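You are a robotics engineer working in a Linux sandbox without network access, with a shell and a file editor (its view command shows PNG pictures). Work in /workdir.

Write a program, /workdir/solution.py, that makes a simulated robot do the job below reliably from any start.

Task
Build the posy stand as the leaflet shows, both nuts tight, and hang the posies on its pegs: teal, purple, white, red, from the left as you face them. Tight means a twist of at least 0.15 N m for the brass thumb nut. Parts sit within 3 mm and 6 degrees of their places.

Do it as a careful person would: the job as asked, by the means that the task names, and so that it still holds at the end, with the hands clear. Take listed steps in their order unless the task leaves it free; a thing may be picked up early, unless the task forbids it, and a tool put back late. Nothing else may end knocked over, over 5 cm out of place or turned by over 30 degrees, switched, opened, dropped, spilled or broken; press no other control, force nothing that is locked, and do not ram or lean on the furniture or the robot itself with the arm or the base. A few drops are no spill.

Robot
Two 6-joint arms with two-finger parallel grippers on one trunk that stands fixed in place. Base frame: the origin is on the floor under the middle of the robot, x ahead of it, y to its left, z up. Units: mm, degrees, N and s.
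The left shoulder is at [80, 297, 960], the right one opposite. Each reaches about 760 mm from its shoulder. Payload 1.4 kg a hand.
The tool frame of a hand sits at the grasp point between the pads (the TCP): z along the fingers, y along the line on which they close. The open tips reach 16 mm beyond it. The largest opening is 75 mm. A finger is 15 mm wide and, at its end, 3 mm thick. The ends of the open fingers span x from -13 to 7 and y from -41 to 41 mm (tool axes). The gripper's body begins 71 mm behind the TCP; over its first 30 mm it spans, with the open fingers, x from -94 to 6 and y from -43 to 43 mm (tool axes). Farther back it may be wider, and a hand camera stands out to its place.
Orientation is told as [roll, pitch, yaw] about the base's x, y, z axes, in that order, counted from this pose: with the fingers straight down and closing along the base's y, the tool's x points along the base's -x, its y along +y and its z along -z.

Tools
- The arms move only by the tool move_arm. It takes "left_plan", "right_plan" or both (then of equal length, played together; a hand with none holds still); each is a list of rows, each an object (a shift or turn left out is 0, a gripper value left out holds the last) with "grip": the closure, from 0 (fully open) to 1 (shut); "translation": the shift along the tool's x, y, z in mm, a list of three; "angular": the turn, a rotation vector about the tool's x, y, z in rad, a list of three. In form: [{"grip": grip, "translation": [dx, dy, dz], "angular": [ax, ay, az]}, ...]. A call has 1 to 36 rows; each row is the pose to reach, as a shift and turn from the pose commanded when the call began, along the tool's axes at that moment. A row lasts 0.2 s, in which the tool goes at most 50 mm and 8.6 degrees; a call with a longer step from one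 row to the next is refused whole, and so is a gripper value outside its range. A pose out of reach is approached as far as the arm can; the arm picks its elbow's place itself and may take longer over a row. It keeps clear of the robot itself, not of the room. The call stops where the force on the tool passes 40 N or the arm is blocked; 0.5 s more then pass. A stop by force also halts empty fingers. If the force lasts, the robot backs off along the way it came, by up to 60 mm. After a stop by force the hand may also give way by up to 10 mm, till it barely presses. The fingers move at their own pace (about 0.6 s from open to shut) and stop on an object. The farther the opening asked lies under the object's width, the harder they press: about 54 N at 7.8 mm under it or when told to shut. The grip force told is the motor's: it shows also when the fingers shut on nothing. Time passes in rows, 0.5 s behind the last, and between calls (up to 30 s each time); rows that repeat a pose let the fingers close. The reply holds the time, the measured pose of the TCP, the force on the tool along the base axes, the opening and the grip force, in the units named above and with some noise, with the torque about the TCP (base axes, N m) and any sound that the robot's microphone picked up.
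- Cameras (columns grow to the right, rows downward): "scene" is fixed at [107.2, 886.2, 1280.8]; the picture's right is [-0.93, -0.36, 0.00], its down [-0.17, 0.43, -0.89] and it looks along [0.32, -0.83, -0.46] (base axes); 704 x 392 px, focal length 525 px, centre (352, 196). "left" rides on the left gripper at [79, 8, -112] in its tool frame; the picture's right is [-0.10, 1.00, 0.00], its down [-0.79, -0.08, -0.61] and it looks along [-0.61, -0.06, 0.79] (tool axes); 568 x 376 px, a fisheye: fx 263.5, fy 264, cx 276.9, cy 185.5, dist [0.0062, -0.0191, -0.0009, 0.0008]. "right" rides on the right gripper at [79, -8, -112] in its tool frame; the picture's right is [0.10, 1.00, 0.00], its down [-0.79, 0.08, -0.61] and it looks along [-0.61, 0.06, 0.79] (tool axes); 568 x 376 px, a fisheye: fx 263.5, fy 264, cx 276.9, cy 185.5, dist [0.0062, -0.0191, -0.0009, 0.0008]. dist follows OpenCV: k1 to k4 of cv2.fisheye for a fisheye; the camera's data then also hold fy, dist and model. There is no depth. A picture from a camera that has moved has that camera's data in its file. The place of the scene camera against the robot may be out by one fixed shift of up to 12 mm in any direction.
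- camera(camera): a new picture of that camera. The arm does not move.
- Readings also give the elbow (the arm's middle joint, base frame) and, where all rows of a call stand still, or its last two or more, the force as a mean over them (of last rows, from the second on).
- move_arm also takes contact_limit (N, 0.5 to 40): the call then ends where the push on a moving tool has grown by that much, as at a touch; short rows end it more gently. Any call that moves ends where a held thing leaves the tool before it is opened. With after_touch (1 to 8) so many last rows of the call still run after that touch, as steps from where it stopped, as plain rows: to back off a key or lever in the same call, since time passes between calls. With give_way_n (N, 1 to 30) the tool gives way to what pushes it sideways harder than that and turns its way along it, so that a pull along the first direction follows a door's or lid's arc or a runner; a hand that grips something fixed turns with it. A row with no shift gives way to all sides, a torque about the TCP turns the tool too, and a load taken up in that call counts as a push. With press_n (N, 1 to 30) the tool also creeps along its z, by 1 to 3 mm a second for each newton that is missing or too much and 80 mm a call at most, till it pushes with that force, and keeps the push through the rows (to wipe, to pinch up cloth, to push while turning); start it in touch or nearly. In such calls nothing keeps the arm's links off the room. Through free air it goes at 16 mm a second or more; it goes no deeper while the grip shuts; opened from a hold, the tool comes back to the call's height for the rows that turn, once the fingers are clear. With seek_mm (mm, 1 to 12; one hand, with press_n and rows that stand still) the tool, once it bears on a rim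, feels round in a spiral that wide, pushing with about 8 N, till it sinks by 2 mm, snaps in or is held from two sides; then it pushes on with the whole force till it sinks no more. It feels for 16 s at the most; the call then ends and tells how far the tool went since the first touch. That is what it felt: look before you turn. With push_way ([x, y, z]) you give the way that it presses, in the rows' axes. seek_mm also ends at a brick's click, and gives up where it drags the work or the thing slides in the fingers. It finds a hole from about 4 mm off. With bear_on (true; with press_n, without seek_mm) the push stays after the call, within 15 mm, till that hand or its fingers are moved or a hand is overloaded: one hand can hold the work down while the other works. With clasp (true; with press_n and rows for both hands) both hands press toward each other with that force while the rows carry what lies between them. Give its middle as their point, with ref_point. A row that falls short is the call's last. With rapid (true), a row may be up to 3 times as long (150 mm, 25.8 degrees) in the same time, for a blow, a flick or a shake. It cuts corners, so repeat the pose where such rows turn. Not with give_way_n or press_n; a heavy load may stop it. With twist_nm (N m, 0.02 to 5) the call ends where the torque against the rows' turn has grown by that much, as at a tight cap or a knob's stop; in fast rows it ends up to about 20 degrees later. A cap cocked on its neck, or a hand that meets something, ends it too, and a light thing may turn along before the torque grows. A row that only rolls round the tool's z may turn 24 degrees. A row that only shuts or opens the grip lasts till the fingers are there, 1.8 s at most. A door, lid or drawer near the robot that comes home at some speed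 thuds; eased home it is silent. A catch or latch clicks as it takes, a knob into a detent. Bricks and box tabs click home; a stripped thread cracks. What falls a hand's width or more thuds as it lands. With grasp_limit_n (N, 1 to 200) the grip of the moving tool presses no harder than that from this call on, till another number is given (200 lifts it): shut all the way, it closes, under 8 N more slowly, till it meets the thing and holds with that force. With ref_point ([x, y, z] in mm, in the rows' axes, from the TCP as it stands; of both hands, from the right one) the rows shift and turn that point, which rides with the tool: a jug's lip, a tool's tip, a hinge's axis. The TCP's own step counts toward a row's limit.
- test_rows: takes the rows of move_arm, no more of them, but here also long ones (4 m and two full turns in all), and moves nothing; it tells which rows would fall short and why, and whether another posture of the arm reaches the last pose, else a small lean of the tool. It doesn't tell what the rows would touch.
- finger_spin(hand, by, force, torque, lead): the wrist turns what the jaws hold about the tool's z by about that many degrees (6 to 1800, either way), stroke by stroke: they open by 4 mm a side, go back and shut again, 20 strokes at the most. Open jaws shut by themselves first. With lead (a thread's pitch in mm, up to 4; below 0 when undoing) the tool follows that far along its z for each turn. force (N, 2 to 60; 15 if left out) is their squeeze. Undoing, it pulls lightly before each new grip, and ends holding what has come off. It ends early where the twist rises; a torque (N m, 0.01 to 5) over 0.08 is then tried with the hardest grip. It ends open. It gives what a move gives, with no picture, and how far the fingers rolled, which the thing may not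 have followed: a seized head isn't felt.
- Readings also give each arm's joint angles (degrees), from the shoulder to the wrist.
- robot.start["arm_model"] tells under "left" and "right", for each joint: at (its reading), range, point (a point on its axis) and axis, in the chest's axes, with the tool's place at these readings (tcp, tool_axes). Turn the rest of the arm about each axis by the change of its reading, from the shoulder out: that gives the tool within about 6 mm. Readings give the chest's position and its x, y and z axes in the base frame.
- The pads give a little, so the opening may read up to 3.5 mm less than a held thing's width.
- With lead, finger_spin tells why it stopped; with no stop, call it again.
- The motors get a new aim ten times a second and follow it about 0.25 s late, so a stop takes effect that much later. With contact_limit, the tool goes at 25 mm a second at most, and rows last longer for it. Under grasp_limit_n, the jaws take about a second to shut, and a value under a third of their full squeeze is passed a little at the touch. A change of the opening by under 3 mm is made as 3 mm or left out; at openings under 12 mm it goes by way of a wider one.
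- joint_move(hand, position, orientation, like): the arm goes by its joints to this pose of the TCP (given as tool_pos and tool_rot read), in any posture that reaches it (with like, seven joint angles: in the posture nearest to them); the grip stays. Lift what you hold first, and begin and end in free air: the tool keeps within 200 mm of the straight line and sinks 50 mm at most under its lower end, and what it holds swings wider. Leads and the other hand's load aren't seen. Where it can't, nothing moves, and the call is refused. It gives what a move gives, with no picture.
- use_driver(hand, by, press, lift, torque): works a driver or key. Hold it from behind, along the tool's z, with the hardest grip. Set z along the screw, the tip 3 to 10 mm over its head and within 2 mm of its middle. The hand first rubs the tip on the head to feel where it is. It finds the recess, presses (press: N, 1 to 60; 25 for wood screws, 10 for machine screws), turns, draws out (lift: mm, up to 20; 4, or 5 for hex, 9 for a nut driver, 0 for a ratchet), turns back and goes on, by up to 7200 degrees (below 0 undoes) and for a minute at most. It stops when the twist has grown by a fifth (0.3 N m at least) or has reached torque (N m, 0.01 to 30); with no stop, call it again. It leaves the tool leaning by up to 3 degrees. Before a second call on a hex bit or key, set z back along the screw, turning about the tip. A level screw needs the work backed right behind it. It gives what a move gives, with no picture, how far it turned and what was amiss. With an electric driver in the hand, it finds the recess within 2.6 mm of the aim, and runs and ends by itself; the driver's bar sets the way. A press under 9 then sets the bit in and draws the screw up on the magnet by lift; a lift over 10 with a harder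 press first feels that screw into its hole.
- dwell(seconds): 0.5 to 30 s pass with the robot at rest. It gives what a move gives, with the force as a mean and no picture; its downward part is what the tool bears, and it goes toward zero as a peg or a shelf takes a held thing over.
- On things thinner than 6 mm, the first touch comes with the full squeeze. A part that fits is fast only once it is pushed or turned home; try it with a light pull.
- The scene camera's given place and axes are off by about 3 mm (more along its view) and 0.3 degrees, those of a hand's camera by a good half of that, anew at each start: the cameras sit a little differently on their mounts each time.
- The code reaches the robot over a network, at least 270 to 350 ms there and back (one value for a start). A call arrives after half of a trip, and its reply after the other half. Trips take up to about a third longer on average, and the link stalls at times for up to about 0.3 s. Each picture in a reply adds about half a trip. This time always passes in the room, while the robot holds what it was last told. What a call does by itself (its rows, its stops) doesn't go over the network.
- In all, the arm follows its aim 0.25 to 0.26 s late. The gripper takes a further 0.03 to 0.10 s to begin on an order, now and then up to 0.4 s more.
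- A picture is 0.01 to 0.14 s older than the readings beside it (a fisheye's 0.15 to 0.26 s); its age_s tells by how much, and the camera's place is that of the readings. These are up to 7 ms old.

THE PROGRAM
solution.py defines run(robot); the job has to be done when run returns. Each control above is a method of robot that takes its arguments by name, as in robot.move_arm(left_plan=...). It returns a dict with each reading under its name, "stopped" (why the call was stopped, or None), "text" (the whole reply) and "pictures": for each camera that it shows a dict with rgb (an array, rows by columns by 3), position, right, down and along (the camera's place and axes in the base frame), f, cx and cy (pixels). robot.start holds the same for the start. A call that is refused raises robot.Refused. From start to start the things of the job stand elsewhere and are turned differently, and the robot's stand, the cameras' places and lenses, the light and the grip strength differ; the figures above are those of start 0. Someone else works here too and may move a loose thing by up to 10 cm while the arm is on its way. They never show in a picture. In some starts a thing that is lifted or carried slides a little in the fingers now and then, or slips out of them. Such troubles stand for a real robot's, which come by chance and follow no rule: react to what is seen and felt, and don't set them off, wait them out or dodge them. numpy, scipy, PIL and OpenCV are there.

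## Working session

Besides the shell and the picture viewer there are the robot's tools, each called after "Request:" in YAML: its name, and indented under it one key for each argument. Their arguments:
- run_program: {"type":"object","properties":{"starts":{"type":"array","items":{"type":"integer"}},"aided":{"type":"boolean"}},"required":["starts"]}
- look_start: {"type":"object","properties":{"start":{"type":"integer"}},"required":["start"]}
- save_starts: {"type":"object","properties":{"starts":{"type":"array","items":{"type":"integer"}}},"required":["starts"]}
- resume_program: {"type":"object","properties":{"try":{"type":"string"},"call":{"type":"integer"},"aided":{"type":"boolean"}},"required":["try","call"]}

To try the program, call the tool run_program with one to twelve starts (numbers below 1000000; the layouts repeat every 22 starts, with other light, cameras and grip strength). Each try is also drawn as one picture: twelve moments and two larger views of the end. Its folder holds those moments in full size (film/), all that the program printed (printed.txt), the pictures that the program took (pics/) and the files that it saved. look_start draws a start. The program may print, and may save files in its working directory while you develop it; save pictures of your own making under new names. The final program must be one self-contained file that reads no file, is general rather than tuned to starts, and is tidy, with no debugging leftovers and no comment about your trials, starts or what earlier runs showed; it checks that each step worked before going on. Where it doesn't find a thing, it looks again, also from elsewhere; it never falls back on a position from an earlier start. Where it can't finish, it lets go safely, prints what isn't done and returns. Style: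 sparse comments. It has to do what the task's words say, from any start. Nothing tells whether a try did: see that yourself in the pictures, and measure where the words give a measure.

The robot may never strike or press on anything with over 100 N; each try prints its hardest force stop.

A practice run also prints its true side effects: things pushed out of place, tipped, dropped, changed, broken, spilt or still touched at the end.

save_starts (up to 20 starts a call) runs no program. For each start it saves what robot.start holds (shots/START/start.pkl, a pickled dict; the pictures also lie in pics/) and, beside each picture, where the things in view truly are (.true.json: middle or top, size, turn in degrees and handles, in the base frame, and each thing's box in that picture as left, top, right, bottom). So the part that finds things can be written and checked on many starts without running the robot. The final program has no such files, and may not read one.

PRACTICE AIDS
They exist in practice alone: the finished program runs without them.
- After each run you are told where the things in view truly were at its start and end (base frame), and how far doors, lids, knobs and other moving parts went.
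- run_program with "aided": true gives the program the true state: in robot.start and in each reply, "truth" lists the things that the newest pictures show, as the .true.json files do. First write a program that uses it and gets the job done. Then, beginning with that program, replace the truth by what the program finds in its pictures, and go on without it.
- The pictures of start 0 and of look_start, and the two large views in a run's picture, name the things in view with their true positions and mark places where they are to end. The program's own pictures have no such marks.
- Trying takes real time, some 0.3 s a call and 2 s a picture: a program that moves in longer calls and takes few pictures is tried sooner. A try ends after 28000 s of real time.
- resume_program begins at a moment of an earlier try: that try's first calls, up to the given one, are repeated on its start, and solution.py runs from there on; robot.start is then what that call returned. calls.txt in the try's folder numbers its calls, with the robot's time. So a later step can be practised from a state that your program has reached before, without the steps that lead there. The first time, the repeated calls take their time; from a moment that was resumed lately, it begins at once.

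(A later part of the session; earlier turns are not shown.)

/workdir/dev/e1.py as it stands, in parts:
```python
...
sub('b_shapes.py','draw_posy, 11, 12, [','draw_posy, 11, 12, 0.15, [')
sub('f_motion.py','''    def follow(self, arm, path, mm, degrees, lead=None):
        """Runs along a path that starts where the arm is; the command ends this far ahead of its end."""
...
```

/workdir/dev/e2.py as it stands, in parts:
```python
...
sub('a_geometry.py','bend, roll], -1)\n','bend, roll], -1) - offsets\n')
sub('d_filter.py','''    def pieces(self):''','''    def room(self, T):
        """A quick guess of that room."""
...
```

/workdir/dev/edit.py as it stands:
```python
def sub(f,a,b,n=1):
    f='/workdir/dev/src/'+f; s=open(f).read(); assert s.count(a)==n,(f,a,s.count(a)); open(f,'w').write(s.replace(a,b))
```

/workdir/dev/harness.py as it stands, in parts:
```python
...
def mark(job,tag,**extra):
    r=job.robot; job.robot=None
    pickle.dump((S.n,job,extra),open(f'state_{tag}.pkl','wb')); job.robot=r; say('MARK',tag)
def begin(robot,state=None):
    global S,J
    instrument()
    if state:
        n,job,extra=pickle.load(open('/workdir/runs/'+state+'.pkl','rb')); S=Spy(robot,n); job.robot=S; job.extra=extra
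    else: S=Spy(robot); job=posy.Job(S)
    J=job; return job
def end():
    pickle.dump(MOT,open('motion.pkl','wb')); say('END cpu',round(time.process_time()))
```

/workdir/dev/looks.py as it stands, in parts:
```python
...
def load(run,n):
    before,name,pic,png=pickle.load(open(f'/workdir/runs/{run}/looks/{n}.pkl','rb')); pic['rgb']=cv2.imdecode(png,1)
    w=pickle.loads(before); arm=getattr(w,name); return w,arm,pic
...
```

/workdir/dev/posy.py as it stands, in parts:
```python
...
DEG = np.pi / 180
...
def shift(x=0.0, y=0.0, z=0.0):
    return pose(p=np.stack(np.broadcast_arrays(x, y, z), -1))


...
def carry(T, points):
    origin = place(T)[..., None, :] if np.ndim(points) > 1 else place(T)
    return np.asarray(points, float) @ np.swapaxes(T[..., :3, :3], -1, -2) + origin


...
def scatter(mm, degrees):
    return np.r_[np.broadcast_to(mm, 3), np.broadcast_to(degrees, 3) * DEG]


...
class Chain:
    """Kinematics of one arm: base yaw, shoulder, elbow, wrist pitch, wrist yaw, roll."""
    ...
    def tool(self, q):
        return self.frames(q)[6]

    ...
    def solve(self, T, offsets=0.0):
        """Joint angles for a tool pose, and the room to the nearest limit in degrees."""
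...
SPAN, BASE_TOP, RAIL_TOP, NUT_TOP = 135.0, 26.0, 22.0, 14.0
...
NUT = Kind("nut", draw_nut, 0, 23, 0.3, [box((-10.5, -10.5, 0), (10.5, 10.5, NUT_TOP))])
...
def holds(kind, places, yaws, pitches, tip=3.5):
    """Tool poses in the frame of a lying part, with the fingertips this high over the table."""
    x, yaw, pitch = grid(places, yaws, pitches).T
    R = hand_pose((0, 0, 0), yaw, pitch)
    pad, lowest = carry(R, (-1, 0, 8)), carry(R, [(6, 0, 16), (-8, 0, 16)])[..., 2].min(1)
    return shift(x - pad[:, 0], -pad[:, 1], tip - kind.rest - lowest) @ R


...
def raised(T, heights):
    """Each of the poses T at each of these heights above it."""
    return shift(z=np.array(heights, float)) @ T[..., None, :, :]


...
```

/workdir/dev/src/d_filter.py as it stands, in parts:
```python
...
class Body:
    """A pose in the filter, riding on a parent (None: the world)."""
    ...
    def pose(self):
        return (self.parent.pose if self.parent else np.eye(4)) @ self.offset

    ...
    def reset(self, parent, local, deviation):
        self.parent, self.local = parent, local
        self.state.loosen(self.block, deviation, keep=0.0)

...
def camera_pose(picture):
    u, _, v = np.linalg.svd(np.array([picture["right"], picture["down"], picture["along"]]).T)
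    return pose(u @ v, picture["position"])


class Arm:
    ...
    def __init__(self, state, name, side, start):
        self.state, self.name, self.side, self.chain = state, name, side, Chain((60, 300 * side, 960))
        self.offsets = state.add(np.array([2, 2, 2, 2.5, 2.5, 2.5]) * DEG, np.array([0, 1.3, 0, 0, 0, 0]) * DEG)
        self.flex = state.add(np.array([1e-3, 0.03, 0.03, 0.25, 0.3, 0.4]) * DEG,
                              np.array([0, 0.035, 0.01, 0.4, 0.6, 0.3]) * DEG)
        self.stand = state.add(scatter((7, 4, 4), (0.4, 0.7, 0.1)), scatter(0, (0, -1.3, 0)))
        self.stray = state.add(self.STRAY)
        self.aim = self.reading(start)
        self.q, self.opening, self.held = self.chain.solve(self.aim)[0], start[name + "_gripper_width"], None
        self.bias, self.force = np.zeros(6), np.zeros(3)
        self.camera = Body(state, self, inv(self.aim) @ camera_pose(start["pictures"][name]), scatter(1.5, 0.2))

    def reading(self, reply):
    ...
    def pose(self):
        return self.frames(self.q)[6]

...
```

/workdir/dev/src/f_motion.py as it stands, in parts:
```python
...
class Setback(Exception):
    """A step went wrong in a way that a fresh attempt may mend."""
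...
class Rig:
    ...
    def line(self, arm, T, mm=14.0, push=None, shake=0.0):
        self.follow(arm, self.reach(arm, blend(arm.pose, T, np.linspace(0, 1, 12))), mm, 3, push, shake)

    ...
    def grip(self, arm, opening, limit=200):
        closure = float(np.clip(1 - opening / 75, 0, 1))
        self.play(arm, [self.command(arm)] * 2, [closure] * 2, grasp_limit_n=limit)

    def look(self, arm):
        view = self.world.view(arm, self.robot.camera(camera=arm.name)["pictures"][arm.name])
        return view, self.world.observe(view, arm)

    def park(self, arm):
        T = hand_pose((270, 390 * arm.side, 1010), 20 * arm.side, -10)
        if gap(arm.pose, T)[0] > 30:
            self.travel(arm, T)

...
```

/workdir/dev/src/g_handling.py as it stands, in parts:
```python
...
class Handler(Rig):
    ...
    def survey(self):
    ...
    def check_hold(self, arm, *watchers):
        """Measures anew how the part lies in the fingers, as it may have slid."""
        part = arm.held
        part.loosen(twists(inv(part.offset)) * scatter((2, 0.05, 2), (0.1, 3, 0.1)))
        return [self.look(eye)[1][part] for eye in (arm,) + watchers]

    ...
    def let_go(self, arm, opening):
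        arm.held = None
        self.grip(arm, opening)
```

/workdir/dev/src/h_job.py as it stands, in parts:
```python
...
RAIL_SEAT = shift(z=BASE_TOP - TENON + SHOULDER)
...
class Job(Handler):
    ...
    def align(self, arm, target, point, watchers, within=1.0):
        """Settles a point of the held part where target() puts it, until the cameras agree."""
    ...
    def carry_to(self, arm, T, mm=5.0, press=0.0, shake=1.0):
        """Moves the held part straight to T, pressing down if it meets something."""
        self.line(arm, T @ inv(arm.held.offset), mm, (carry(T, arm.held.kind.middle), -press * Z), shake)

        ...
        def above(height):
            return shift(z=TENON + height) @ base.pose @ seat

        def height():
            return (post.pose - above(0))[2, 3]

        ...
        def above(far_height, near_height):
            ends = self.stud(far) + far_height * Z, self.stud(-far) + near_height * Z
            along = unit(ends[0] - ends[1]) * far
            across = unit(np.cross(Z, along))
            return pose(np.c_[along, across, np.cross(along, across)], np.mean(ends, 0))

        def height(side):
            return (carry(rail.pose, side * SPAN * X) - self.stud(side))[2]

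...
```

```bash
cd /workdir/dev; cat src/g_handling.py src/h_job.py
```

```text
# Picking and placing

HOVER = 45.0


def holds(kind, places, yaws, pitches, tip=3.5):
    """Tool poses in the frame of a lying part, with the fingertips this high over the table."""
    x, yaw, pitch = grid(places, yaws, pitches).T
    R = hand_pose((0, 0, 0), yaw, pitch)
    pad, lowest = carry(R, (-1, 0, 8)), carry(R, [(6, 0, 16), (-8, 0, 16)])[..., 2].min(1)
    return shift(x - pad[:, 0], -pad[:, 1], tip - kind.rest - lowest) @ R


def any_holds(kind):
    """Costs and holds for merely moving a part."""
    places = {"post": (50, 80, 110, 140), "rail": (0, -60, 60), "nut": (0,), "posy": (24,)}[kind.name]
    G = holds(kind, places, range(0, 360, 30 if kind is NUT else 180), (15, 0, -12, -25, -38))
    return np.abs(G[:, 0, 3] - kind.middle[0]) / 300 + 0.5 * np.abs(G[:, 2, 2] + 0.98), G


def strain(arm, tools):
    """A cost for how near the arm comes to its limits over each series of poses."""
    room = arm.room(tools).min(-1)
    return np.where(room > 3.5, 1 - np.minimum(room, 16) / 16, np.inf)


def cheapest(moves, ends, stop):
    """The cheapest series of (spot, way) from spot 0, where each way takes a part up and puts it down."""
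    so_far, links, best, least = np.r_[0, stop[1:] + np.inf], [], [], np.inf
    for _ in range(4):
        total = so_far[:, None] + ends
        if total.min() < least:
            least, (spot, way) = total.min(), np.unravel_index(total.argmin(), total.shape)
            best = [(spot, moves.shape[1] + way)]
            for sources, ways in links[::-1]:
                way = ways[spot]
                best[:0], spot = [(sources[way], way), (spot, way)], sources[way]
        taken = so_far[:, None] + moves
        put = taken.min(0) + moves
        links.append((taken.argmin(0), put.argmin(1)))
        so_far = put.min(1) + stop
    return best


def raised(T, heights):
    """Each of the poses T at each of these heights above it."""
    return shift(z=np.array(heights, float)) @ T[..., None, :, :]


class Handler(Rig):
    """Finds, picks up and moves the parts."""

    def __init__(self, robot):
        super().__init__(robot)
        self.ground, self.reserved = None, []

    def survey(self):
        world = self.world
        for arm in world.arms:
            self.grip(arm, 0)
            self.park(arm)
        views = [((340, 170, 1040), -20, -20, 0), ((400, 110, 1000), -35, -25, 15), ((330, 120, 930), 25, -25, -10),
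                 ((400, 120, 900), -80, -10, 0), ((400, 150, 920), -20, -55, -15), ((330, 200, 890), -35, 8, 0)]
        for arm in world.arms:
            for (x, y, z), yaw, pitch, roll in views:
                self.travel(arm, hand_pose((x, y * arm.side, z), yaw * arm.side, pitch, roll * arm.side))
                self.look(arm)
            self.park(arm)
        for part in world.parts:
            self.find(part)
        self.bound_ground()

    def bound_ground(self):
        """Keeps the work to the stretch of table on which the parts lie."""
        world = self.world
        ends = np.vstack([carry(p.pose, p.kind.cloud) for p in world.parts])
        back = carry(world.base.pose, BASE.cloud)[:, 0].max()
        self.ground = box((185, ends[:, 1].min() - 20), (back + 10, ends[:, 1].max() + 45))
        # The leaflet leans back behind the base.
        self.walls.append(box((back + 80, world.base.pose[1, 3] - 330, 800), (1200, 1200, 1020)))

    def find(self, part):
        """Looks for a part that is missing: near its last place first, then all over the table."""
        world = self.world
        for attempt in range(12):
            if part.known:
                return
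            last = place(part.pose) if part.pose[2, 3] > 0 else None
            spot = last[:2] + self.rng.normal(0, 12 * attempt, 2) if last is not None and attempt < 5 else \
                self.rng.uniform((280, -250), (620, 350))
            arms = sorted(world.arms, key=lambda a: (a.held is not None, (spot[1] * a.side < 0) != (attempt % 3 == 2)))
            if not arms[0].held:
                self.grip(arms[0], 0)
            T = self.viewpoint(arms[0], np.r_[spot, TABLE], lambda v: v[:, 2] + 0.3 * self.rng.random(len(v)), (260, 380))
            if T is not None:
                self.travel(arms[0], T)
                self.look(arms[0])
        if not part.known:
            raise Setback("can't find the " + part.name)

    def tightness(self, arm, tools, opening, obstacles, least=1.5):
        """A cost for how near the arm comes to things at these poses."""
        q, room = arm.joints(tools)
        clear = self.clearance(arm, q, opening, None, obstacles, True).min() - least
        return 1 - min(clear, 4) / 4 if clear > 0 and room.min() > 1 else np.inf

    def spots(self, part):
        """Free places on the table for a part, with the room around each: now, and off what is reserved."""
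        cells = grid(*(np.arange(lo, hi, 4) for lo, hi in self.ground.T), [TABLE + 12])
        count, kind = 30000 if part.kind in (POST, RAIL) else 3000, part.kind
        xy = self.rng.uniform(*self.ground, (count, 2))
        poses = shift(*xy.T, TABLE + kind.rest) @ spin(Z, self.rng.uniform(-180, 180, count))
        points = carry(poses, np.unique(kind.cloud * (1, 1, 0), axis=0))[..., :2]
        space, rooms = np.minimum(20 - box_distance(cells[:, :2], self.ground), 40), []
        for things in (self.obstacles(None, [part]), self.reserved):
            for T, bounds in things:
                space = np.minimum(space, box_distance(carry(inv(T), cells), bounds))
            plan = np.pad(space.reshape(len(np.unique(cells[:, 0])), -1), 1)
            index = np.clip(np.int32((points - self.ground[0]) / 4 + 1.5), 0, np.array(plan.shape) - 1)
            rooms.append(plan[index[..., 0], index[..., 1]].min(1))
        chosen = np.union1d(*(np.flatnonzero(room > 16)[:800] for room in rooms))
        return poses[chosen], rooms[0][chosen], rooms[1][chosen]

    def in_the_way(self, part, things):
        points = carry(part.pose, part.kind.cloud)
        return any(box_distance(carry(inv(T), points), bounds).min() < 10 for T, bounds in things)

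    def plan(self, part, options):
        """The first of the fewest and easiest moves that end with a part taken by one of the options.

        An option is a cost, an arm and a hold. Gives arm, hold and where to put the part (None: keep it).
        """
        kind, obstacles = part.kind, self.obstacles(None, [part])
        poses, room, lasting = self.spots(part)
        distance, angle = gap(part.pose, poses)
        stop = np.r_[np.inf, 3 - room / 40 + distance / 700 + angle / 300 * (kind is not NUT)]
        stay = np.where(np.r_[not self.in_the_way(part, self.reserved), lasting > 16], 0, np.inf)
        poses = np.concatenate([part.pose[None], poses])
        ways = [(cost, arm, G) for arm in self.world.arms for cost, G in zip(*any_holds(kind))]
        moves, ways = len(ways), ways + options
        costs = np.array([cost + strain(arm, raised(poses @ G, (0, HOVER))) for cost, arm, G in ways]).T
        costs[:, moves:] += stay[:, None]
        checked = set()
        for _ in range(500):
            steps = cheapest(costs[:, :moves], costs[:, moves:], stop)
            fresh = [step for step in steps if step not in checked]
            if not steps:
                break
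            if not fresh:
                return (*ways[steps[0][1]][1:], poses[steps[1][0]] if len(steps) > 1 else None)
            (spot, way), (_, arm, G) = fresh[0], ways[fresh[0][1]]
            checked.add((spot, way))
            costs[spot, way] += self.tightness(arm, raised(poses[spot] @ G, (0, 20, HOVER)), kind.width + 9,
                                               obstacles + (self.reserved[:3] if way >= moves else []))
            if spot and costs[spot, way] == np.inf:
                distance, angle = gap(poses[spot], poses[1:])
                costs[1:, way] += 0.5 * ((distance < 40) & (angle < 30))
        raise Setback("can't get at the " + part.name)

    def make_ready(self, part, options):
        """Moves a part until it lies clear and one of the options can take it. Gives that arm and hold."""
        for _ in range(5):
            self.find(part)
            arm, G, T = self.plan(part, options)
            if T is None:
                return arm, G
            self.pick(arm, part, G)
            self.put_down(arm, T)
        raise Setback("can't get at the " + part.name)

    def fetch(self, part, options):
        arm, G = self.make_ready(part, options)
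        self.pick(arm, part, G)
        return arm

    def make_way(self, arm, tools):
        """Parks the other arm if it is near any of these poses."""
        other = self.world.other(arm)
        points, radii = self.body(arm, through(arm.q, *self.reach(arm, tools)), 40, self.load_of(arm))
        if self.apart(points, radii, other, other.q).min() < 50:
            self.park(other)

    def confirm(self, arm, part):
        """Measures a lying part from close by; if it isn't there, looks for it anew."""
        part.loosen(scatter((2.5, 2.5, 0), (0, 0, 2)))
        view, seen = self.look(arm)
        if seen[part] is False:
            part.known = False
            self.world.search(view, arm, [part], place(part.pose)[:2] + box((-130, -130), (130, 130)))
            raise Setback("the %s isn't where it was" % part.name)

    def pick(self, arm, part, G):
        width = part.kind.width
        self.make_way(arm, raised(part.pose @ G, (HOVER, 0)))
        q = self.reach(arm, raised(part.pose @ G, (0, 20)))
        opening = next(width + extra for extra in (22, 16, 12, 9) if extra == 9 or self.clearance(
            arm, q, width + extra, None, self.obstacles(arm, [part]), True).min() > min(extra / 4, 5))
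        self.grip(arm, max(opening, 45))
        self.travel(arm, shift(z=HOVER) @ part.pose @ G)
        self.confirm(arm, part)
        self.grip(arm, opening)
        self.settle(arm, shift(z=28) @ part.pose @ G, 1.5, tries=2)
        self.settle(arm, part.pose @ G, 1.0, tries=2)
        self.grip(arm, 0)
        if abs(arm.opening - width + 1) > 3.5:
            self.grip(arm, opening)
            self.line(arm, shift(z=HOVER) @ arm.pose)
            part.known = False
            raise Setback("missed the " + part.name)
        self.seize(arm, part, G)
        self.line(arm, shift(z=HOVER) @ arm.pose, 10)

    def seize(self, arm, part, G):
        """The pads centre and square the part; it stays as it lay along them."""
        d = nudge_of(inv(arm.pose) @ part.pose @ G) * (1, 0, 1, 0, 1, 0)
        local = nudge(d) @ inv(G)
        play = scatter((1.5, 0.4, 1.5), (0.6, 1.5, 0.6) if part.kind in (POST, RAIL) else (3, 3, 3))
        part.reset(arm, local, twists(inv(local)) * play)
        arm.held = part

    def check_hold(self, arm, *watchers):
        """Measures anew how the part lies in the fingers, as it may have slid."""
        part = arm.held
        part.loosen(twists(inv(part.offset)) * scatter((2, 0.05, 2), (0.1, 3, 0.1)))
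        return [self.look(eye)[1][part] for eye in (arm,) + watchers]

    def put_down(self, arm, T):
        part = arm.held
        self.make_way(arm, raised(T @ inv(part.offset), (HOVER, 0)))
        self.travel(arm, shift(z=HOVER) @ T @ inv(part.offset))
        self.check_hold(arm)
        self.line(arm, shift(z=8) @ T @ inv(part.offset))
        self.line(arm, shift(z=-2) @ T @ inv(part.offset), 4)
        self.let_go(arm, part.kind.width + 12)
        part.lay(part.pose, 2, 2)
        self.line(arm, shift(z=HOVER) @ arm.pose)

    def let_go(self, arm, opening):
        arm.held = None
        self.grip(arm, opening)


# The job

STUD_TOP = BASE_TOP - TENON + STUD_TIP
RAIL_SEAT = shift(z=BASE_TOP - TENON + SHOULDER)
FRAME = [box((x - 13, -13, 0), (x + 13, 13, STUD_TOP + 4)) for x in (-SPAN, SPAN)] + [box((-152, -45, 195), (152, 11, 225))]
SIDE_HOLD = holds(POST, [88], [0], [21])[0]


def socket(side, quarter=0):
    return shift(side * SPAN, 0, BASE_TOP - TENON) @ spin(Z, 90 * np.asarray(quarter)) @ spin(Y, -90)


def awkwardness(T):
    """How far a place of the stand is from those where both arms work well; up to 1 will do."""
    x, y = T[..., 0, 3], T[..., 1, 3]
    return np.max([np.abs(x - 425) / 35, np.abs(y - 75) / 85, np.abs(wrap(yaw_of(T) + 90 - 0.1 * y)) / 10], 0)


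class Job(Handler):

    def __init__(self, robot):
        super().__init__(robot)
        self.planted = {}

    def watch(self, arm, target, tools, elevation=35, skip=(), distance=(150, 230)):
        """Brings the other hand's camera to see the target from the side while this arm is at these poses."""
        other, tools = self.world.other(arm), np.array(tools)
        own = unit((carry(tools[-1], place(arm.camera.offset)) - target) * (1, 1, 0))

        def prefer(v):
            return -1.2 * np.abs(unit(v * (1, 1, 0)) @ own) ** 2 - np.abs(np.arcsin(v[:, 2]) / DEG - elevation) / 50

        T = self.viewpoint(other, target, prefer, distance, self.reach(arm, tools), skip)
        if T is None:
            return ()
        self.grip(other, 0)
        self.travel(other, T)
        return (other,)

    def align(self, arm, target, point, watchers, within=1.0):
        """Settles a point of the held part where target() puts it, until the cameras agree."""
        part = arm.held
        for _ in range(3):
            self.settle(arm, target() @ inv(part.offset), within, carry(part.offset, point), 2)
            seen = [self.look(eye)[1][part] for eye in (arm,) + watchers]
            if any(seen) and norm((carry(target(), point) - carry(part.pose, point))[:2]) < 1.3 * within:
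                return

    def carry_to(self, arm, T, mm=5.0, press=0.0, shake=1.0):
        """Moves the held part straight to T, pressing down if it meets something."""
        self.line(arm, T @ inv(arm.held.offset), mm, (carry(T, arm.held.kind.middle), -press * Z), shake)

    def post_costs(self, arm, G, side, post):
        """What it takes to set a post into a socket with this hold, for each of its four turns."""
        tools = raised(self.world.base.pose @ socket(side, range(4)) @ G, (0, 25, 55))
        return [cost + (cost < np.inf and self.tightness(arm, T, 40, self.obstacles(arm, [post]), 5))
                for cost, T in zip(strain(arm, tools), tools)]

    def post_options(self, post, side):
        return [(min(self.post_costs(arm, G, side, post)) + G[0, 3] / 200 - G[0, 2], arm, G)
                for arm in self.world.arms for G in holds(POST, (62, 76, 90), [0], (11, 16, 21, 26))]

    def plant_post(self, post, side):
        base = self.world.base
        arm = self.fetch(post, self.post_options(post, side))
        seat = socket(side, np.argmin(self.post_costs(arm, inv(post.offset), side, post)))

        def above(height):
            return shift(z=TENON + height) @ base.pose @ seat

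        def height():
            return (post.pose - above(0))[2, 3]

        tools = np.array([above(35), above(-TENON), above(5)]) @ inv(post.offset)
        self.make_way(arm, tools)
        self.travel(arm, tools[0])
        watchers = self.watch(arm, carry(base.pose, (side * SPAN, 0, 45)), tools, skip=[post, base])
        self.check_hold(arm, *watchers)
        for attempt in range(6):
            self.align(arm, lambda: above(5), (0, 0, 0), watchers)
            self.carry_to(arm, shift(*self.rng.normal(0, 0.3 * attempt, 2)) @ above(-8), 3)
            if height() < -3.5:
                break
        else:
            raise Setback("the post won't enter its socket")
        for press in (1, 2, 4):
            self.carry_to(arm, above(-TENON), press=press)
            if height() < 1.5 - TENON:
                break
        self.line(arm, arm.pose, shake=1.0)
        self.let_go(arm, 45)
        post.reset(base, seat, scatter(0.4, 0.3))
        self.planted[side] = post
        self.line(arm, arm.pose @ shift(z=-50))

    def slides(self):
        """Ways for the base to a good place, within the ground and past as few parts as can be."""
        base, rng, count = self.world.base, self.rng, 1500
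        y = rng.uniform(10, 140, count)
        goals = np.c_[rng.uniform(405, 445, count), y]
        turn = wrap(0.1 * y - 90 + rng.uniform(-5, 5, count) - yaw_of(base.pose))
        turn -= 360 * np.sign(turn) * (np.abs(turn) > 130) * rng.integers(2, size=count)
        bulge = rng.normal(0, 1, (count, 1, 2)) * (15 + np.abs(turn) / 4)[:, None, None]
        s = np.linspace(0, 1, 31)[:, None]
        xy = place(base.pose)[:2] * (1 - s) + goals[:, None] * s + bulge * np.sin(np.pi * s)
        turns = spin(Z, yaw_of(base.pose) + turn[:, None] * s.T)
        extent = carry(turns, corners(BASE.solids[0]))[..., :2].max(-2)
        xy = np.minimum(np.maximum(xy, self.ground[0] + extent), self.ground[1] - extent - 5)
        paths = shift(xy[..., 0], xy[..., 1], TABLE) @ turns
        costs = awkwardness(paths[:, -1]) + np.abs(turn) / 200 + norm(np.diff(xy, axis=1), axis=-1).sum(1) / 300
        for part in self.lying_parts():
            points = carry(part.pose, np.unique(part.kind.cloud * (1, 1, 0), axis=0))
            gaps = box_distance(carry(inv(paths[:, 2::2]), points)[..., :2], BASE.solids[0][:, :2])
            costs += 1.5 * (gaps.min((1, 2)) < 14)
        return paths[np.argsort(costs)]

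    def lying_parts(self):
        return [p for p in self.world.parts if p.parent is None and p.kind is not BASE]

    def grabs(self, path):
        """Splits a way of the base into stretches (arm, side, seat, poses), each dragged in one hold."""
        choices, stretches, at = [], [], 0
        for arm, side, quarter in product(self.world.arms, (-1, 1), range(4)):
            tools = (path @ socket(side, quarter) @ SIDE_HOLD)[:, None] @ shift(z=np.array([0, -55]))
            choices.append((arm, side, socket(side, quarter), tools, np.r_[arm.room(tools).min(1), 0]))
        while at < len(path) - 1:
            best, most = None, at + 0.5
            for arm, side, seat, tools, room in choices:
                end = at - 1
                while room[end + 1] > 5 and self.tightness(
                        arm, tools[end + 1], 50, self.walls_and([(path[end + 1], FRAME[side < 0])]), 12) < np.inf:
                    end += 1
                if end > at and end + min(room[at:end + 1].min(), 20) / 21 > most:
                    best, most = (arm, side, seat, path[at:end + 1]), end + min(room[at:end + 1].min(), 20) / 21
            if not best:
                return None
            stretches.append(best)
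            at = int(most)
        return stretches

    def walls_and(self, things):
        return [(np.eye(4), wall) for wall in self.walls] + things

    def bring_base(self):
        """Clears a way and slides the base, by its posts, to where the arms can finish the stand."""
        rail = self.world.rail
        for path in self.slides()[:200:8]:
            stretches = self.grabs(path)
            self.reserved = ([(path[-1], b) for b in FRAME]
                             + [(T, BASE.solids[0] + [[-4], [4]]) for T in path[::2]])
            try:
                if stretches and self.plan(rail, self.options(rail, path[-1])):
                    break
            except Setback:
                continue
        else:
            raise Setback("no way to bring the base within reach")
        for part in self.lying_parts():
            if self.in_the_way(part, self.reserved):
                self.make_ready(part, self.options(part, path[-1]))
        for i, (arm, side, seat, poses) in enumerate(stretches):
            self.drag(arm, self.planted[side], seat, poses)
        self.reserved = []

    def drag(self, arm, post, seat, path):
        base = self.world.base
        post.reset(base, seat, scatter(0.4, 0.3))
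        self.park(self.world.other(arm))
        self.grip(arm, 50)
        self.travel(arm, post.pose @ SIDE_HOLD @ shift(z=-55))
        self.look(arm)
        self.settle(arm, post.pose @ SIDE_HOLD @ shift(z=-35), 1.5, tries=2)
        self.settle(arm, post.pose @ SIDE_HOLD, 1.2, tries=2)
        self.grip(arm, 0)
        hold = inv(base.pose) @ arm.pose
        q = self.reach(arm, path @ hold)
        self.follow(arm, np.vstack([arm.q, q[1:]]), 7, 2, (place(path[-1] @ hold), -0.5 * Z))
        self.line(arm, lying(BASE, arm.pose @ inv(hold)) @ hold, 4, shake=1.0)
        self.grip(arm, 45)
        base.lay(arm.pose @ inv(hold), 4, 2)
        self.line(arm, arm.pose @ shift(z=-55))
        self.look(arm)

    def options(self, part, stand):
        """The holds (cost, arm, hold) in which a part can go onto the stand at this place."""
        if part.kind is RAIL:
            frame = self.walls_and([(stand, b) for b in FRAME[:2]])
            return [(strain(arm, tools) + self.tightness(arm, tools, 45, frame, 4) + abs(G[0, 3]) / 150 + G[2, 2], arm, G)
                    for arm in self.world.arms for G in holds(RAIL, (0, -60, 60), (0, 180), range(-15, -45, -5), 5)
                    for tools in [raised(stand @ RAIL_SEAT @ G, (0, 35, 60))] if strain(arm, tools) < np.inf]
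        return [(cost, arm, G) for arm in self.world.arms for cost, G in zip(*any_holds(part.kind))]

    def stud(self, side):
        return carry(self.planted[side].pose, STUD_TIP * X)

    def fit_rail(self):
        base, rail = self.world.base, self.world.rail
        arm = self.fetch(rail, self.options(rail, base.pose))
        far = max((-1, 1), key=lambda side: norm(self.stud(side) - arm.chain.root))

        def above(far_height, near_height):
            ends = self.stud(far) + far_height * Z, self.stud(-far) + near_height * Z
            along = unit(ends[0] - ends[1]) * far
            across = unit(np.cross(Z, along))
            return pose(np.c_[along, across, np.cross(along, across)], np.mean(ends, 0))

        def height(side):
            return (carry(rail.pose, side * SPAN * X) - self.stud(side))[2]

        tools = np.array([above(25, 25), above(-35, -35), above(4, 12)]) @ inv(rail.offset)
        self.make_way(arm, tools)
        self.travel(arm, tools[0])
        watchers = self.watch(arm, self.stud(far), tools, 15, [rail, self.planted[far]])
        self.check_hold(arm, *watchers)
        return arm, far, above, height, watchers
```

```bash
cd /workdir/dev; cat harness.py build.py edit.py fake.py looks.py top.py q2.py; cat ../solution.py; ls ../runs; ls ../start0/pics ../shots/4 ../shots/4/pics
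```

```text
import sys,os,time,pickle,traceback
sys.path.insert(0,'/workdir/dev')
os.environ['OPENBLAS_NUM_THREADS']='1'
import posy
from dv import *
import dv
class Spy:
    def __init__(s,robot,n=0):
        s.r=robot; s.n=n; s.start=robot.start; s.Refused=robot.Refused; s.t=robot.start['t']; s.f=open('log.txt','a'); s.truth=[]
    def log(s,*a): print(f'[{s.n} {s.t:.0f}]',*a,file=s.f,flush=True)
    def __getattr__(s,name):
        def f(**k):
            s.n+=1; r=getattr(s.r,name)(**k); s.t=r.get('t',s.t); s.last=r
            if r.get('truth'): s.truth=r['truth']
            if r.get('stopped'): s.log('STOPPED',r['stopped'])
            if 'sound' in r.get('text','') or 'heard' in r.get('text',''): s.log('SOUND',[l for l in r['text'].split('\n') if 'sound' in l or 'heard' in l])
            return r
        return f
S=None; J=None; MOT=[]
def log(*a): S.log(*a)
def say(*a): print(f'[{S.n} {S.t:.0f}]',*a,flush=True); S.log(*a)
def short(T): return str(np.r_[place(T),Rotation.from_matrix((T@spin(Y,180))[:3,:3]).as_euler('xyz',degrees=True)].round(1))
def instrument():
    R=posy.Rig; look=R.look; play=R.play
    def look2(self,arm):
        t=time.process_time(); before=pickle.dumps(self.world)
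        view,seen=look(self,arm); pic=S.last['pictures'][arm.name]
        os.makedirs('looks',exist_ok=True)
        pickle.dump((before,arm.name,{k:v for k,v in pic.items() if k!='rgb'},cv2.imencode('.png',pic['rgb'])[1]),open(f'looks/{S.n}.pkl','wb'))
        log('look',arm.name,' '.join(f"{p.name}{'+' if r else '!'}"+(f'{p.edge.match:.2f}/{p.edge.firm:.2f}' if p.edge else '') for p,r in seen.items() if r is not None),f'{time.process_time()-t:.1f}s')
        return view,seen
    def play2(self,arm,path,grips=None,**o):
        q0=arm.q.copy(); c0=self.command(arm)
        try: play(self,arm,path,grips,**o)
        finally:
            MOT.append((S.n,arm.name,q0,c0,np.array(path),arm.q.copy(),arm.held and arm.held.name))
            log('  play',arm.name,len(path),short(arm.pose),'lag',((self.command(arm)-arm.q)/DEG).round(2),'F',arm.force,'w',arm.opening)
    R.look=look2; R.play=play2
    for cls in (posy.Handler,posy.Job):
        for name,f in list(vars(cls).items()):
            if callable(f) and name not in ('__init__','tightness','spots','in_the_way','make_way','post_costs','lying_parts','walls_and','stud','options','carry_to','post_options') and not isinstance(f,staticmethod):
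                def wrap_(f,name):
                    def g(self,*a,**k):
                        log('>',name,*[x.name if hasattr(x,'name') else x for x in a if hasattr(x,'name') or isinstance(x,(int,float,str))])
                        try: return f(self,*a,**k)
                        except posy.Setback as e:
                            if not hasattr(e,'told'): e.told=1; say('SETBACK in',name,':',e)
                            raise
                    return g
                setattr(cls,name,wrap_(f,name))
def mark(job,tag,**extra):
    r=job.robot; job.robot=None
    pickle.dump((S.n,job,extra),open(f'state_{tag}.pkl','wb')); job.robot=r; say('MARK',tag)
def begin(robot,state=None):
    global S,J
    instrument()
    if state:
        n,job,extra=pickle.load(open('/workdir/runs/'+state+'.pkl','rb')); S=Spy(robot,n); job.robot=S; job.extra=extra
    else: S=Spy(robot); job=posy.Job(S)
    J=job; return job
def end():
    pickle.dump(MOT,open('motion.pkl','wb')); say('END cpu',round(time.process_time()))
import glob,sys
def source(): return ''.join(open(f).read() for f in sorted(glob.glob('/workdir/dev/src/[a-z]_*.py')))
def load():
    import types
    open('/workdir/dev/posy.py','w').write(source())
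if __name__=='__main__':
    load()
    if len(sys.argv)>1: open('/workdir/solution.py','w').write(source())
def sub(f,a,b,n=1):
    f='/workdir/dev/src/'+f; s=open(f).read(); assert s.count(a)==n,(f,a,s.count(a)); open(f,'w').write(s.replace(a,b))
from top import *
import posy,lay,time,sys
from sheet import sheet
class Fake(Job):
    def __init__(s,k,seed=0,jit=0):
        class R: start=pickle.load(open(f'/workdir/shots/{k}/start.pkl','rb'))
        super().__init__(R); w=s.world; rng=np.random.default_rng(seed); s.rng=np.random.default_rng(seed+1)
        s.t=0; s.events=[]; s.hits=[]; s.pics=[]; s.k=k; s.where=''
        used=[]
        for name,T in truths(lay.layout(k)):
            p=next(p for p in w.parts if p.name==name and p not in used); used.append(p)
            p.lay(shift(*rng.normal(0,jit,2))@T,1,1)
        for a in w.arms:
            if jit: w.state.x[a.offsets]+=rng.normal(0,1.6*DEG,6)
            a.opening=0
        s.bound_ground()
        for a in w.arms: s.park(a)
    def lead(s,arm,q,push=None): return np.zeros(6)
    def play(s,arm,path,grips=None,**o):
        path=np.array(path); s.t+=0.2*len(path)+1
        if len(path)>9 and np.abs(path[-1]-path[-2]).max()>1e-6: path=path[:-8]
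        w=s.world
        if not grips and not getattr(s,'quiet',0):
            obs=s.obstacles(arm,[p for p in w.parts if p.known and min(box_distance(carry(inv(p.pose),place(arm.frames(path)[6])),b).min() for b in p.kind.boxes)<12])
            c=s.clearance(arm,path,None,None,obs)
            if c.min()<0: s.hits.append((s.where,arm.name,round(float(c.min()),1)))
        arm.q=path[-1]; arm.aim=arm.chain.tool(arm.q)
    def follow(s,arm,path,mm,degrees,push=None,shake=0):
        s.t+=1.6*bool(shake); super().follow(arm,path,mm,degrees)
    def grip(s,arm,opening,limit=200):
        s.t+=1.3; arm.opening=opening
        if opening==0:
            for p in s.world.parts:
                if min(box_distance(carry(inv(p.pose),carry(arm.pose,(0,0,8))),b) for b in p.kind.boxes)<4: arm.opening=p.kind.width-0.8
    def look(s,arm): s.t+=0.8; return None,{p:True for p in s.world.parts}
    def pick(s,arm,part,G): s.events.append(arm.name[0].upper()+part.name); s.where='pick '+part.name; super().pick(arm,part,G)
    def drag(s,arm,post,seat,path):
        s.events.append(f'{arm.name[0].upper()}drag{len(path)}'); s.where='drag'; s.pics.append(top(s,s.reserved,f'{s.k} drag')); super().drag(arm,post,seat,path)
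    def watch(s,arm,*a,**k):
        r=super().watch(arm,*a,**k)
        if not r: s.events.append('NOWATCH')
        return r
def play(k,seed=0,jit=0):
    t=time.time(); j=Fake(k,seed,jit); w=j.world; err=''
    try:
        for side in sorted((-1,1),key=lambda s:carry(w.base.pose,(s*SPAN,0,0))[1]):
            post=min([p for p in w.posts if p.parent is None],key=lambda p:p.pose[0,3])
            j.plant_post(post,side)
        j.bring_base()
    except Setback as e: err='FAIL '+str(e)
    print(k,f'{j.t:.0f}s cpu {time.time()-t:.0f}',' '.join(j.events),err,j.hits,flush=True)
    return (j.pics[:1] or [top(j,j.reserved,f'{k} '+err)])[0]
if __name__=='__main__':
    from multiprocessing import Pool
    ks=eval(sys.argv[1]); seed=int(sys.argv[2]) if len(sys.argv)>2 else 0
    with Pool(2) as P: ims=P.starmap(play,[(k,seed+k,3*bool(seed)) for k in ks],1)
    sheet(ims,4,'/workdir/view/a.png')
# python3 looks.py RUN "n1 n2:part:zoom ..." cols
from dv import *
import sys
from sheet import sheet
def load(run,n):
    before,name,pic,png=pickle.load(open(f'/workdir/runs/{run}/looks/{n}.pkl','rb')); pic['rgb']=cv2.imdecode(png,1)
    w=pickle.loads(before); arm=getattr(w,name); return w,arm,pic
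if __name__=='__main__':
    ims=[]
    for a in sys.argv[2].split():
        n,*z=a.split(':'); w,arm,pic=load(sys.argv[1],n); v=w.view(arm,pic); seen=w.observe(v,arm)
        if z:
            x,y,sc=map(int,z[:3]); im=overlay(w,arm,v,pic['rgb'],sc) if len(z)<4 else cv2.resize(pic['rgb'][:,:,::-1],None,fx=sc,fy=sc,interpolation=cv2.INTER_CUBIC)
            im=np.pad(im,((400,400),(500,500),(0,0)))[y*sc+400-282:y*sc+400+282,x*sc+500-426:x*sc+500+426].copy()
        else: im=overlay(w,arm,v,pic['rgb'],1.5)
        cv2.putText(im,n+arm.name[0],(5,20),0,0.7,(0,255,255),2); ims.append(im)
    sheet(ims,int(sys.argv[3]) if len(sys.argv)>3 else 2,'/workdir/view/a.png')
from dv import *
COL={'teal':(160,160,0),'purple':(200,0,160),'white':(120,120,120),'red':(0,0,255),'nut':(0,170,220),'post':(0,170,220),'rail':(20,60,120),'base':(20,60,120)}
def top(job,extra=(),title='',sc=2.4):
    im=np.full((int(700/sc),int(1000/sc),3),255,np.uint8); P=lambda p:np.int32(np.c_[(550-p[:,1])/sc,(780-p[:,0])/sc])
    for x in (160,400,600): cv2.polylines(im,[P(np.array([[x,-600],[x,800]]))],False,(220,220,220))
    cv2.polylines(im,[P(np.array([[0,0],[900,0]]))],False,(220,220,220))
    def poly(T,b,c,t=1): cv2.polylines(im,[cv2.convexHull(P(carry(T,corners(b))))],True,c,t)
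    if job.ground is not None:
        for g in np.reshape(job.ground,(-1,2,2)): poly(np.eye(4),np.c_[g,[0,0]],(0,200,0))
    for T,b in extra: poly(T,b,(255,210,210))
    for p in job.world.parts:
        for b in p.kind.boxes: poly(p.pose,b,COL[p.name])
    poly(job.world.base.pose,box((-40,-46,0),(40,-44,0)),(0,0,0),2)
    cv2.putText(im,title,(3,14),0,0.45,(0,0,0)); cv2.rectangle(im,(0,0),(im.shape[1]-1,im.shape[0]-1),(0,0,0))
    return im
from looks import *
import os
run=sys.argv[1]
for n in sorted(int(f[:-4]) for f in os.listdir(f'/workdir/runs/{run}/looks')):
    w,arm,pic=load(run,n)
    d=nudge_of(inv(arm.chain.tool(arm.q))@camera_pose(pic)@inv(arm.camera.local))/scatter(1,1)
    def ends(): return [(carry(inv(w.base.pose),carry(w.rail.pose,s*SPAN*X))-(s*SPAN,0,236)).round(1) for s in (1,-1)]+[(carry(inv(w.base.pose),carry(p.pose,STUD_TIP*X))).round(1) for p in w.posts]
    a=ends(); v=w.view(arm,pic); b=ends(); seen=w.observe(v,arm)
    print(n,arm.name,d,'|',*a[:2],'->',*ends(),[(p.name,round(p.edge.match,2)) for p in seen if seen[p]])
import sys; sys.path.insert(0,'/workdir/dev')
from harness import *
import harness as H
def run(robot):
    job=begin(robot,'021_start4/state_base'); w=job.world; e=job.extra
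    try:
        for i in range(3):
            try: arm,far,above,height,watchers=job.fit_rail(); break
            except Setback: pass
        def ends(): say('ends',[(carry(w.rail.pose,s*SPAN*X)-job.stud(s)).round(1) for s in (far,-far)])
        job.align(arm,lambda:above(4,14),far*SPAN*X,watchers); ends()
        mark(job,'rail_over',far=far,arm=arm)
        for i in range(4):
            job.carry_to(arm,above(-9,5),3); ends()
            for eye in w.arms: job.look(eye)
            ends()
            if height(far)<-4: break
            job.align(arm,lambda:above(4,14),far*SPAN*X,watchers); ends()
        for i in range(4):
            job.carry_to(arm,above(-12,-10),3); ends()
            for eye in w.arms: job.look(eye)
            ends()
            if height(-far)<-4: break
            job.carry_to(arm,above(-9,5),3); ends()
        for i in range(2):
            job.carry_to(arm,above(-35,-35),4,press=1); ends()
        for eye in w.arms: job.look(eye)
        ends()
        mark(job,'rail_down',far=far,arm=arm)
    finally: end()
003_start7
004_start0
005_start0
006_start1
006_start19
006_start4
006_start9
007_start22
008_start22
009_start4
010_start4
011_start4
012_start4
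013_start4
014_start4
015_start4
016_start4
017_start4
018_start4
019_start4
020_start4
021_start4
022_start4
../shots/4:
pics
start.pkl

../shots/4/pics:
000_left.json
000_left.png
000_left.true.json
000_right.json
000_right.png
000_right.true.json
000_scene.json
000_scene.png
000_scene.true.json

../start0/pics:
000_left.json
000_left.png
000_right.json
000_right.png
000_scene.json
000_scene.png
```

```bash
cd /workdir; cat shots/4/pics/000_scene.true.json | head -c 3500; echo; ls runs/022_start4 runs/022_start4/film; cat runs/022_start4/printed.txt | tail -30; cat dev/dv.py
```

```text
{"time_s": 0.0, "things": [{"name": "stand base", "centre": [557.0, -4.0, 753.0], "size": [320.0, 90.0, 26.0], "yaw": -80.0, "tilt": 0, "foot_top_z": [740.0, 766.0], "box": [364, 186, 505, 270]}, {"name": "square post", "centre": [498.0, 206.0, 751.0], "size": [22.0, 22.0, 229.0], "yaw": -94.0, "tilt": 90, "foot_top_z": [740.0, 762.0], "box": [309, 179, 406, 200]}, {"name": "square post", "centre": [545.0, 306.0, 751.0], "size": [22.0, 22.0, 229.0], "yaw": -97.0, "tilt": 90, "foot_top_z": [740.0, 762.0], "box": [315, 165, 406, 181]}, {"name": "peg rail", "centre": [407.0, 8.0, 751.0], "size": [304.0, 56.0, 22.0], "yaw": -88.0, "tilt": 0, "foot_top_z": [740.0, 762.0], "box": [323, 197, 405, 278]}, {"name": "teal posy", "centre": [504.0, -319.0, 751.0], "size": [48.0, 22.0, 138.0], "yaw": -97.0, "tilt": 90, "foot_top_z": [740.0, 762.0], "box": [457, 310, 546, 338]}, {"name": "purple posy", "centre": [300.0, -302.0, 751.0], "size": [48.0, 22.0, 138.0], "yaw": -90.0, "tilt": 90, "foot_top_z": [740.0, 762.0], "box": [312, 332, 412, 372]}, {"name": "white posy", "centre": [284.0, -224.0, 751.0], "size": [48.0, 22.0, 138.0], "yaw": -86.0, "tilt": 90, "foot_top_z": [740.0, 762.0], "box": [284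, 302, 376, 343]}, {"name": "red posy", "centre": [559.0, -227.0, 751.0], "size": [48.0, 22.0, 138.0], "yaw": -76.0, "tilt": 90, "foot_top_z": [740.0, 762.0], "box": [460, 266, 526, 302]}, {"name": "brass thumb nut", "centre": [312.0, -12.0, 747.0], "size": [24.0, 24.0, 14.0], "yaw": -15.0, "tilt": 0, "foot_top_z": [740.0, 754.0], "box": [302, 243, 315, 255]}, {"name": "brass thumb nut", "centre": [242.0, -68.0, 747.0], "size": [24.0, 24.0, 14.0], "yaw": -104.0, "tilt": 0, "foot_top_z": [740.0, 754.0], "box": [271, 265, 285, 278]}]}
runs/022_start4:
calls.txt
film
film.png
log.txt
looks
motion.pkl
pics
printed.txt
solution.py
state_rail_down.pkl
state_rail_over.pkl

runs/022_start4/film:
00_259s.png
01_275s.png
02_307s.png
03_327s.png
04_345s.png
05_385s.png
06_416s.png
07_466s.png
08_491s.png
09_519s.png
10_583s.png
11_594s.png
[198 515] SETBACK in confirm : the rail isn't where it was
[223 572] ends [array([-1.7, -1.5,  2.3]), array([-1.2, -1.1, 12.8])]
[223 572] MARK rail_over
[224 578] ends [array([ 1.7,  0.3, -6.9]), array([0.8, 0.8, 6.3])]
[226 578] ends [array([-0.3, -0.3, -7.5]), array([-1. ,  0.4,  6.3])]
[227 583] ends [array([  0.2,   0.2, -11.3]), array([ 0.5,  0.5, -9.6])]
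[229 583] ends [array([ -1.1,  -0.6, -10.9]), array([-0.8, -0.3, -9.1])]
[230 590] ends [array([  0.9,   1.1, -35.1]), array([  0.5,   1.4, -35.4])]
[231 592] ends [array([  0.3,   0.9, -35. ]), array([  0.5,   1.2, -35.3])]
[233 592] ends [array([ -1.1,   0.1, -34.7]), array([ -0.9,   0.4, -34.7])]
[233 592] MARK rail_down
[233 592] END cpu 13
from posy import *
import pickle,json,glob
np.set_printoptions(precision=2,suppress=True,linewidth=190)
def true_pose(t):
    n=t['name'];c=np.array(t['centre']);y=t['yaw']
    if 'stand base' in n: return 'base',pose(p=c-[0,0,13])@spin(Z,y)
    if 'square post' in n: return 'post',pose(p=c)@spin(Z,y+90)@shift(-114.5)
    if 'peg rail' in n: return 'rail',pose(p=c-[0,0,11])@spin(Z,y)@shift(0,17)
    if 'thumb' in n: return 'nut',pose(p=c-[0,0,7])
    if n.endswith(' posy'): return n.split()[0],pose(p=c)@spin(Z,y+90)
    return None,None
def truths(things): return [(k,T) for k,T in map(true_pose,things) if k]
def errors(w,tr):
    out=[]
    for p in w.parts:
        c=[T for k,T in tr if k==p.name]
        if not p.known: out.append((p.name,None)); continue
        if not c: out.append((p.name,'?')); continue
        P=p.pose; T=min(c,key=lambda T:norm(place(T-P)))
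        out.append((p.name,np.r_[place(P-T)[:2],0 if p.kind is NUT else wrap(yaw_of(P)-yaw_of(T))]))
    return out
def overlay(w,arm,view,rgb,sc=2,parts=None):
    im=cv2.resize(rgb[:,:,::-1].copy(),None,fx=sc,fy=sc,interpolation=cv2.INTER_CUBIC)
    m=cv2.resize((view.free<9e3).astype(np.uint8),None,fx=sc,fy=sc,interpolation=cv2.INTER_NEAREST)
    cv2.drawContours(im,cv2.findContours(m,cv2.RETR_LIST,cv2.CHAIN_APPROX_NONE)[0],-1,(255,128,0),1)
    for p in parts or w.parts:
        if not p.known: continue
        e=trace(view,p.kind,inv(arm.camera.pose)@p.pose,w.around(arm,[p]))
        if e is None: continue
        off,q=view.edges(e.uv,e.normal,e.sort,2)
        for uv,o,k in zip(e.uv,off,q):
            cv2.circle(im,tuple(np.int32(((uv+.5)*sc-.5)*16)),20,(0,255,0) if abs(o)<1 and k>0.3 else (0,0,255),-1,cv2.LINE_AA,4)
    return im
Kind.__reduce__=lambda s:s.name.upper()
```

View /workdir/start0/pics/000_scene.png

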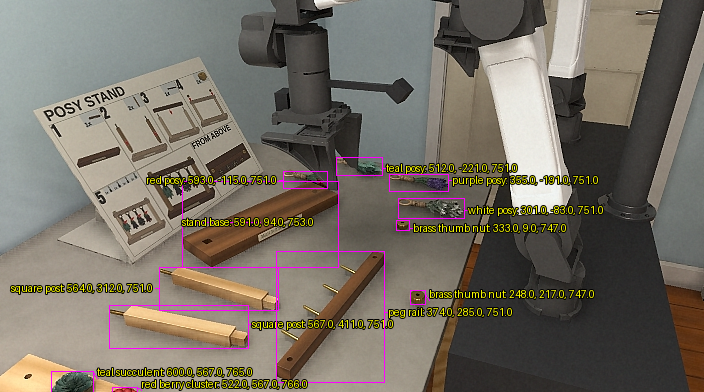

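```bash
cd /workdir/dev; export OMP_NUM_THREADS=1 OPENBLAS_NUM_THREADS=1
cat > m2.py <<'E'
from dv import *
import sys
rows=[]
for f in sorted(glob.glob('/workdir/runs/*/motion.pkl')):
    if sys.argv[1:] and not any(a in f for a in sys.argv[1:]): continue
    for n,arm,q0,c0,path,q1,held in pickle.load(open(f,'rb')):
        if held or len(path)<8 or np.abs(path[-1]-path[-2]).max()>1e-7: continue
        d=(path[-1]-path[-5])/DEG
        rows.append(np.r_[arm=='left',d,(path[-1]-q1)/DEG])
r=np.array(rows); print(len(r))
for a in (0,1):
    for j in range(6):
        s=r[r[:,0]==a]; up=s[s[:,1+j]>0.7,7+j]; dn=s[s[:,1+j]<-0.7,7+j]
        print(a,j,len(up),len(dn),'band',round((np.median(up)-np.median(dn))/2,2),'bias',round((np.median(up)+np.median(dn))/2,2),'sd',up.std().round(2),dn.std().round(2))
E
python3 m2.py
cat > m3.py <<'E'
from dv import *
ch=Chain((60,-300,960))
yaws=np.arange(-180,181,2.)
for r in (330,360,390,420,450,480,510):
    out=[]
    for pitch in (0,-10,-15,-20,-25,-30,-35,-40):
        G=holds(NUT,[0],yaws,[pitch])
        T=shift(60+r,-300,0)@raised(G,(963,985))
        q,room=ch.solve(T); ok=(room.min(1)>4)
        out.append(f'{pitch}:{int(ok.sum()*2)}')
    print(r,*out)
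E
python3 m3.py
```

```text
77
0 0 5 5 band 0.12 bias 0.03 sd 0.1 0.14
0 1 8 9 band 0.23 bias 0.02 sd 0.21 0.18
0 2 8 5 band 0.14 bias -0.13 sd 0.18 0.45
0 3 5 7 band 0.12 bias 0.06 sd 0.21 0.25
0 4 3 2 band 0.16 bias -0.01 sd 0.14 0.05
0 5 5 7 band 0.23 bias 0.02 sd 0.05 0.18
1 0 8 5 band 0.2 bias 0.04 sd 0.1 0.13
1 1 9 9 band 0.23 bias -0.0 sd 0.19 0.22
1 2 9 10 band 0.22 bias 0.08 sd 0.25 0.15
1 3 11 9 band 0.29 bias -0.09 sd 0.72 0.28
1 4 10 4 band 0.21 bias 0.03 sd 0.95 0.09
1 5 4 12 band 0.23 bias 0.05 sd 0.12 0.46
330 0:120 -10:186 -15:178 -20:174 -25:170 -30:166 -35:166 -40:162
360 0:36 -10:162 -15:166 -20:166 -25:162 -30:162 -35:162 -40:158
390 0:0 -10:118 -15:142 -20:150 -25:154 -30:154 -35:158 -40:158
420 0:0 -10:0 -15:114 -20:134 -25:142 -30:146 -35:150 -40:150
450 0:0 -10:0 -15:54 -20:106 -25:126 -30:134 -35:142 -40:142
480 0:0 -10:0 -15:0 -20:0 -25:94 -30:118 -35:126 -40:134
510 0:0 -10:0 -15:0 -20:0 -25:0 -30:70 -35:98 -40:114
```

```bash
cd /workdir/dev; export OMP_NUM_THREADS=1 OPENBLAS_NUM_THREADS=1
cat > /tmp/e.py <<'E'
import sys; sys.path.insert(0,'/workdir/dev')
from edit import sub
sub('d_filter.py','''        self.camera = Body(state, self, inv(self.aim) @ camera_pose(start["pictures"][name]), scatter(1.5, 0.2))
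''','''        self.camera = Body(state, self, np.eye(4), scatter(1.5, 0.2))
''')
sub('g_handling.py','''            self.grip(arm, 0)
            self.park(arm)
        views''','''            self.grip(arm, 0)
            self.park(arm)
            arm.camera.local = inv(arm.chain.tool(arm.q)) @ camera_pose(self.picture(arm))
        views''')
sub('f_motion.py','''    def look(self, arm):
        view = self.world.view(arm, self.robot.camera(camera=arm.name)["pictures"][arm.name])
''','''    def picture(self, arm):
        return self.robot.camera(camera=arm.name)["pictures"][arm.name]

    def look(self, arm):
        view = self.world.view(arm, self.picture(arm))
''')
sub('h_job.py','''        self.check_hold(arm, *watchers)
        return arm, far, above, height, watchers
''','''        self.check_hold(arm, *watchers)
        for attempt in range(8):
            if height(far) > -4:
                self.align(arm, lambda: above(4, 14), far * SPAN * X, watchers)
            else:
                for eye in self.world.arms:
                    self.look(eye)
            self.carry_to(arm, shift(*self.rng.normal(0, 0.3 * attempt, 2)) @ above(-9, 5), 3)
            if height(far) < -4:
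                self.carry_to(arm, shift(*self.rng.normal(0, 0.3 * attempt, 2)) @ above(-12, -10), 3)
                if height(-far) < -4:
                    break
                self.carry_to(arm, above(-9, 5), 3)
        else:
            raise Setback("the rail won't go onto the studs")
        for press in (1, 2, 4):
            self.carry_to(arm, above(-35, -35), 4, press)
            if max(height(1), height(-1)) < -33.5:
                break
        self.line(arm, arm.pose, shake=1.0)
        self.let_go(arm, 42)
        rail.reset(base, RAIL_SEAT, scatter(0.6, (1, 0.2, 0.3)))
        self.line(arm, shift(z=10) @ arm.pose @ shift(z=-40))
        for eye in self.world.arms:
            self.look(eye)
''')
E
python3 /tmp/e.py; python3 build.py; cat fake.py | grep -n camera
cat > ../solution.py <<'E'
import sys; sys.path.insert(0,'/workdir/dev')
from harness import *
import harness as H
def retry(f,*a):
    for i in range(3):
        try: return f(*a)
        except Setback: pass
    raise Setback('gave up')
def run(robot):
    job=begin(robot); w=job.world
    try:
        job.survey(); mark(job,'survey')
        for side in sorted((-1,1),key=lambda s:carry(w.base.pose,(s*SPAN,0,0))[1]):
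            post=min([p for p in w.posts if p.parent is None],key=lambda p:p.pose[0,3])
            retry(job.plant_post,post,side)
        mark(job,'posts')
        retry(job.bring_base); mark(job,'base')
        retry(job.fit_rail); mark(job,'rail')
    finally: end()
E
```

```text
(no output)
```

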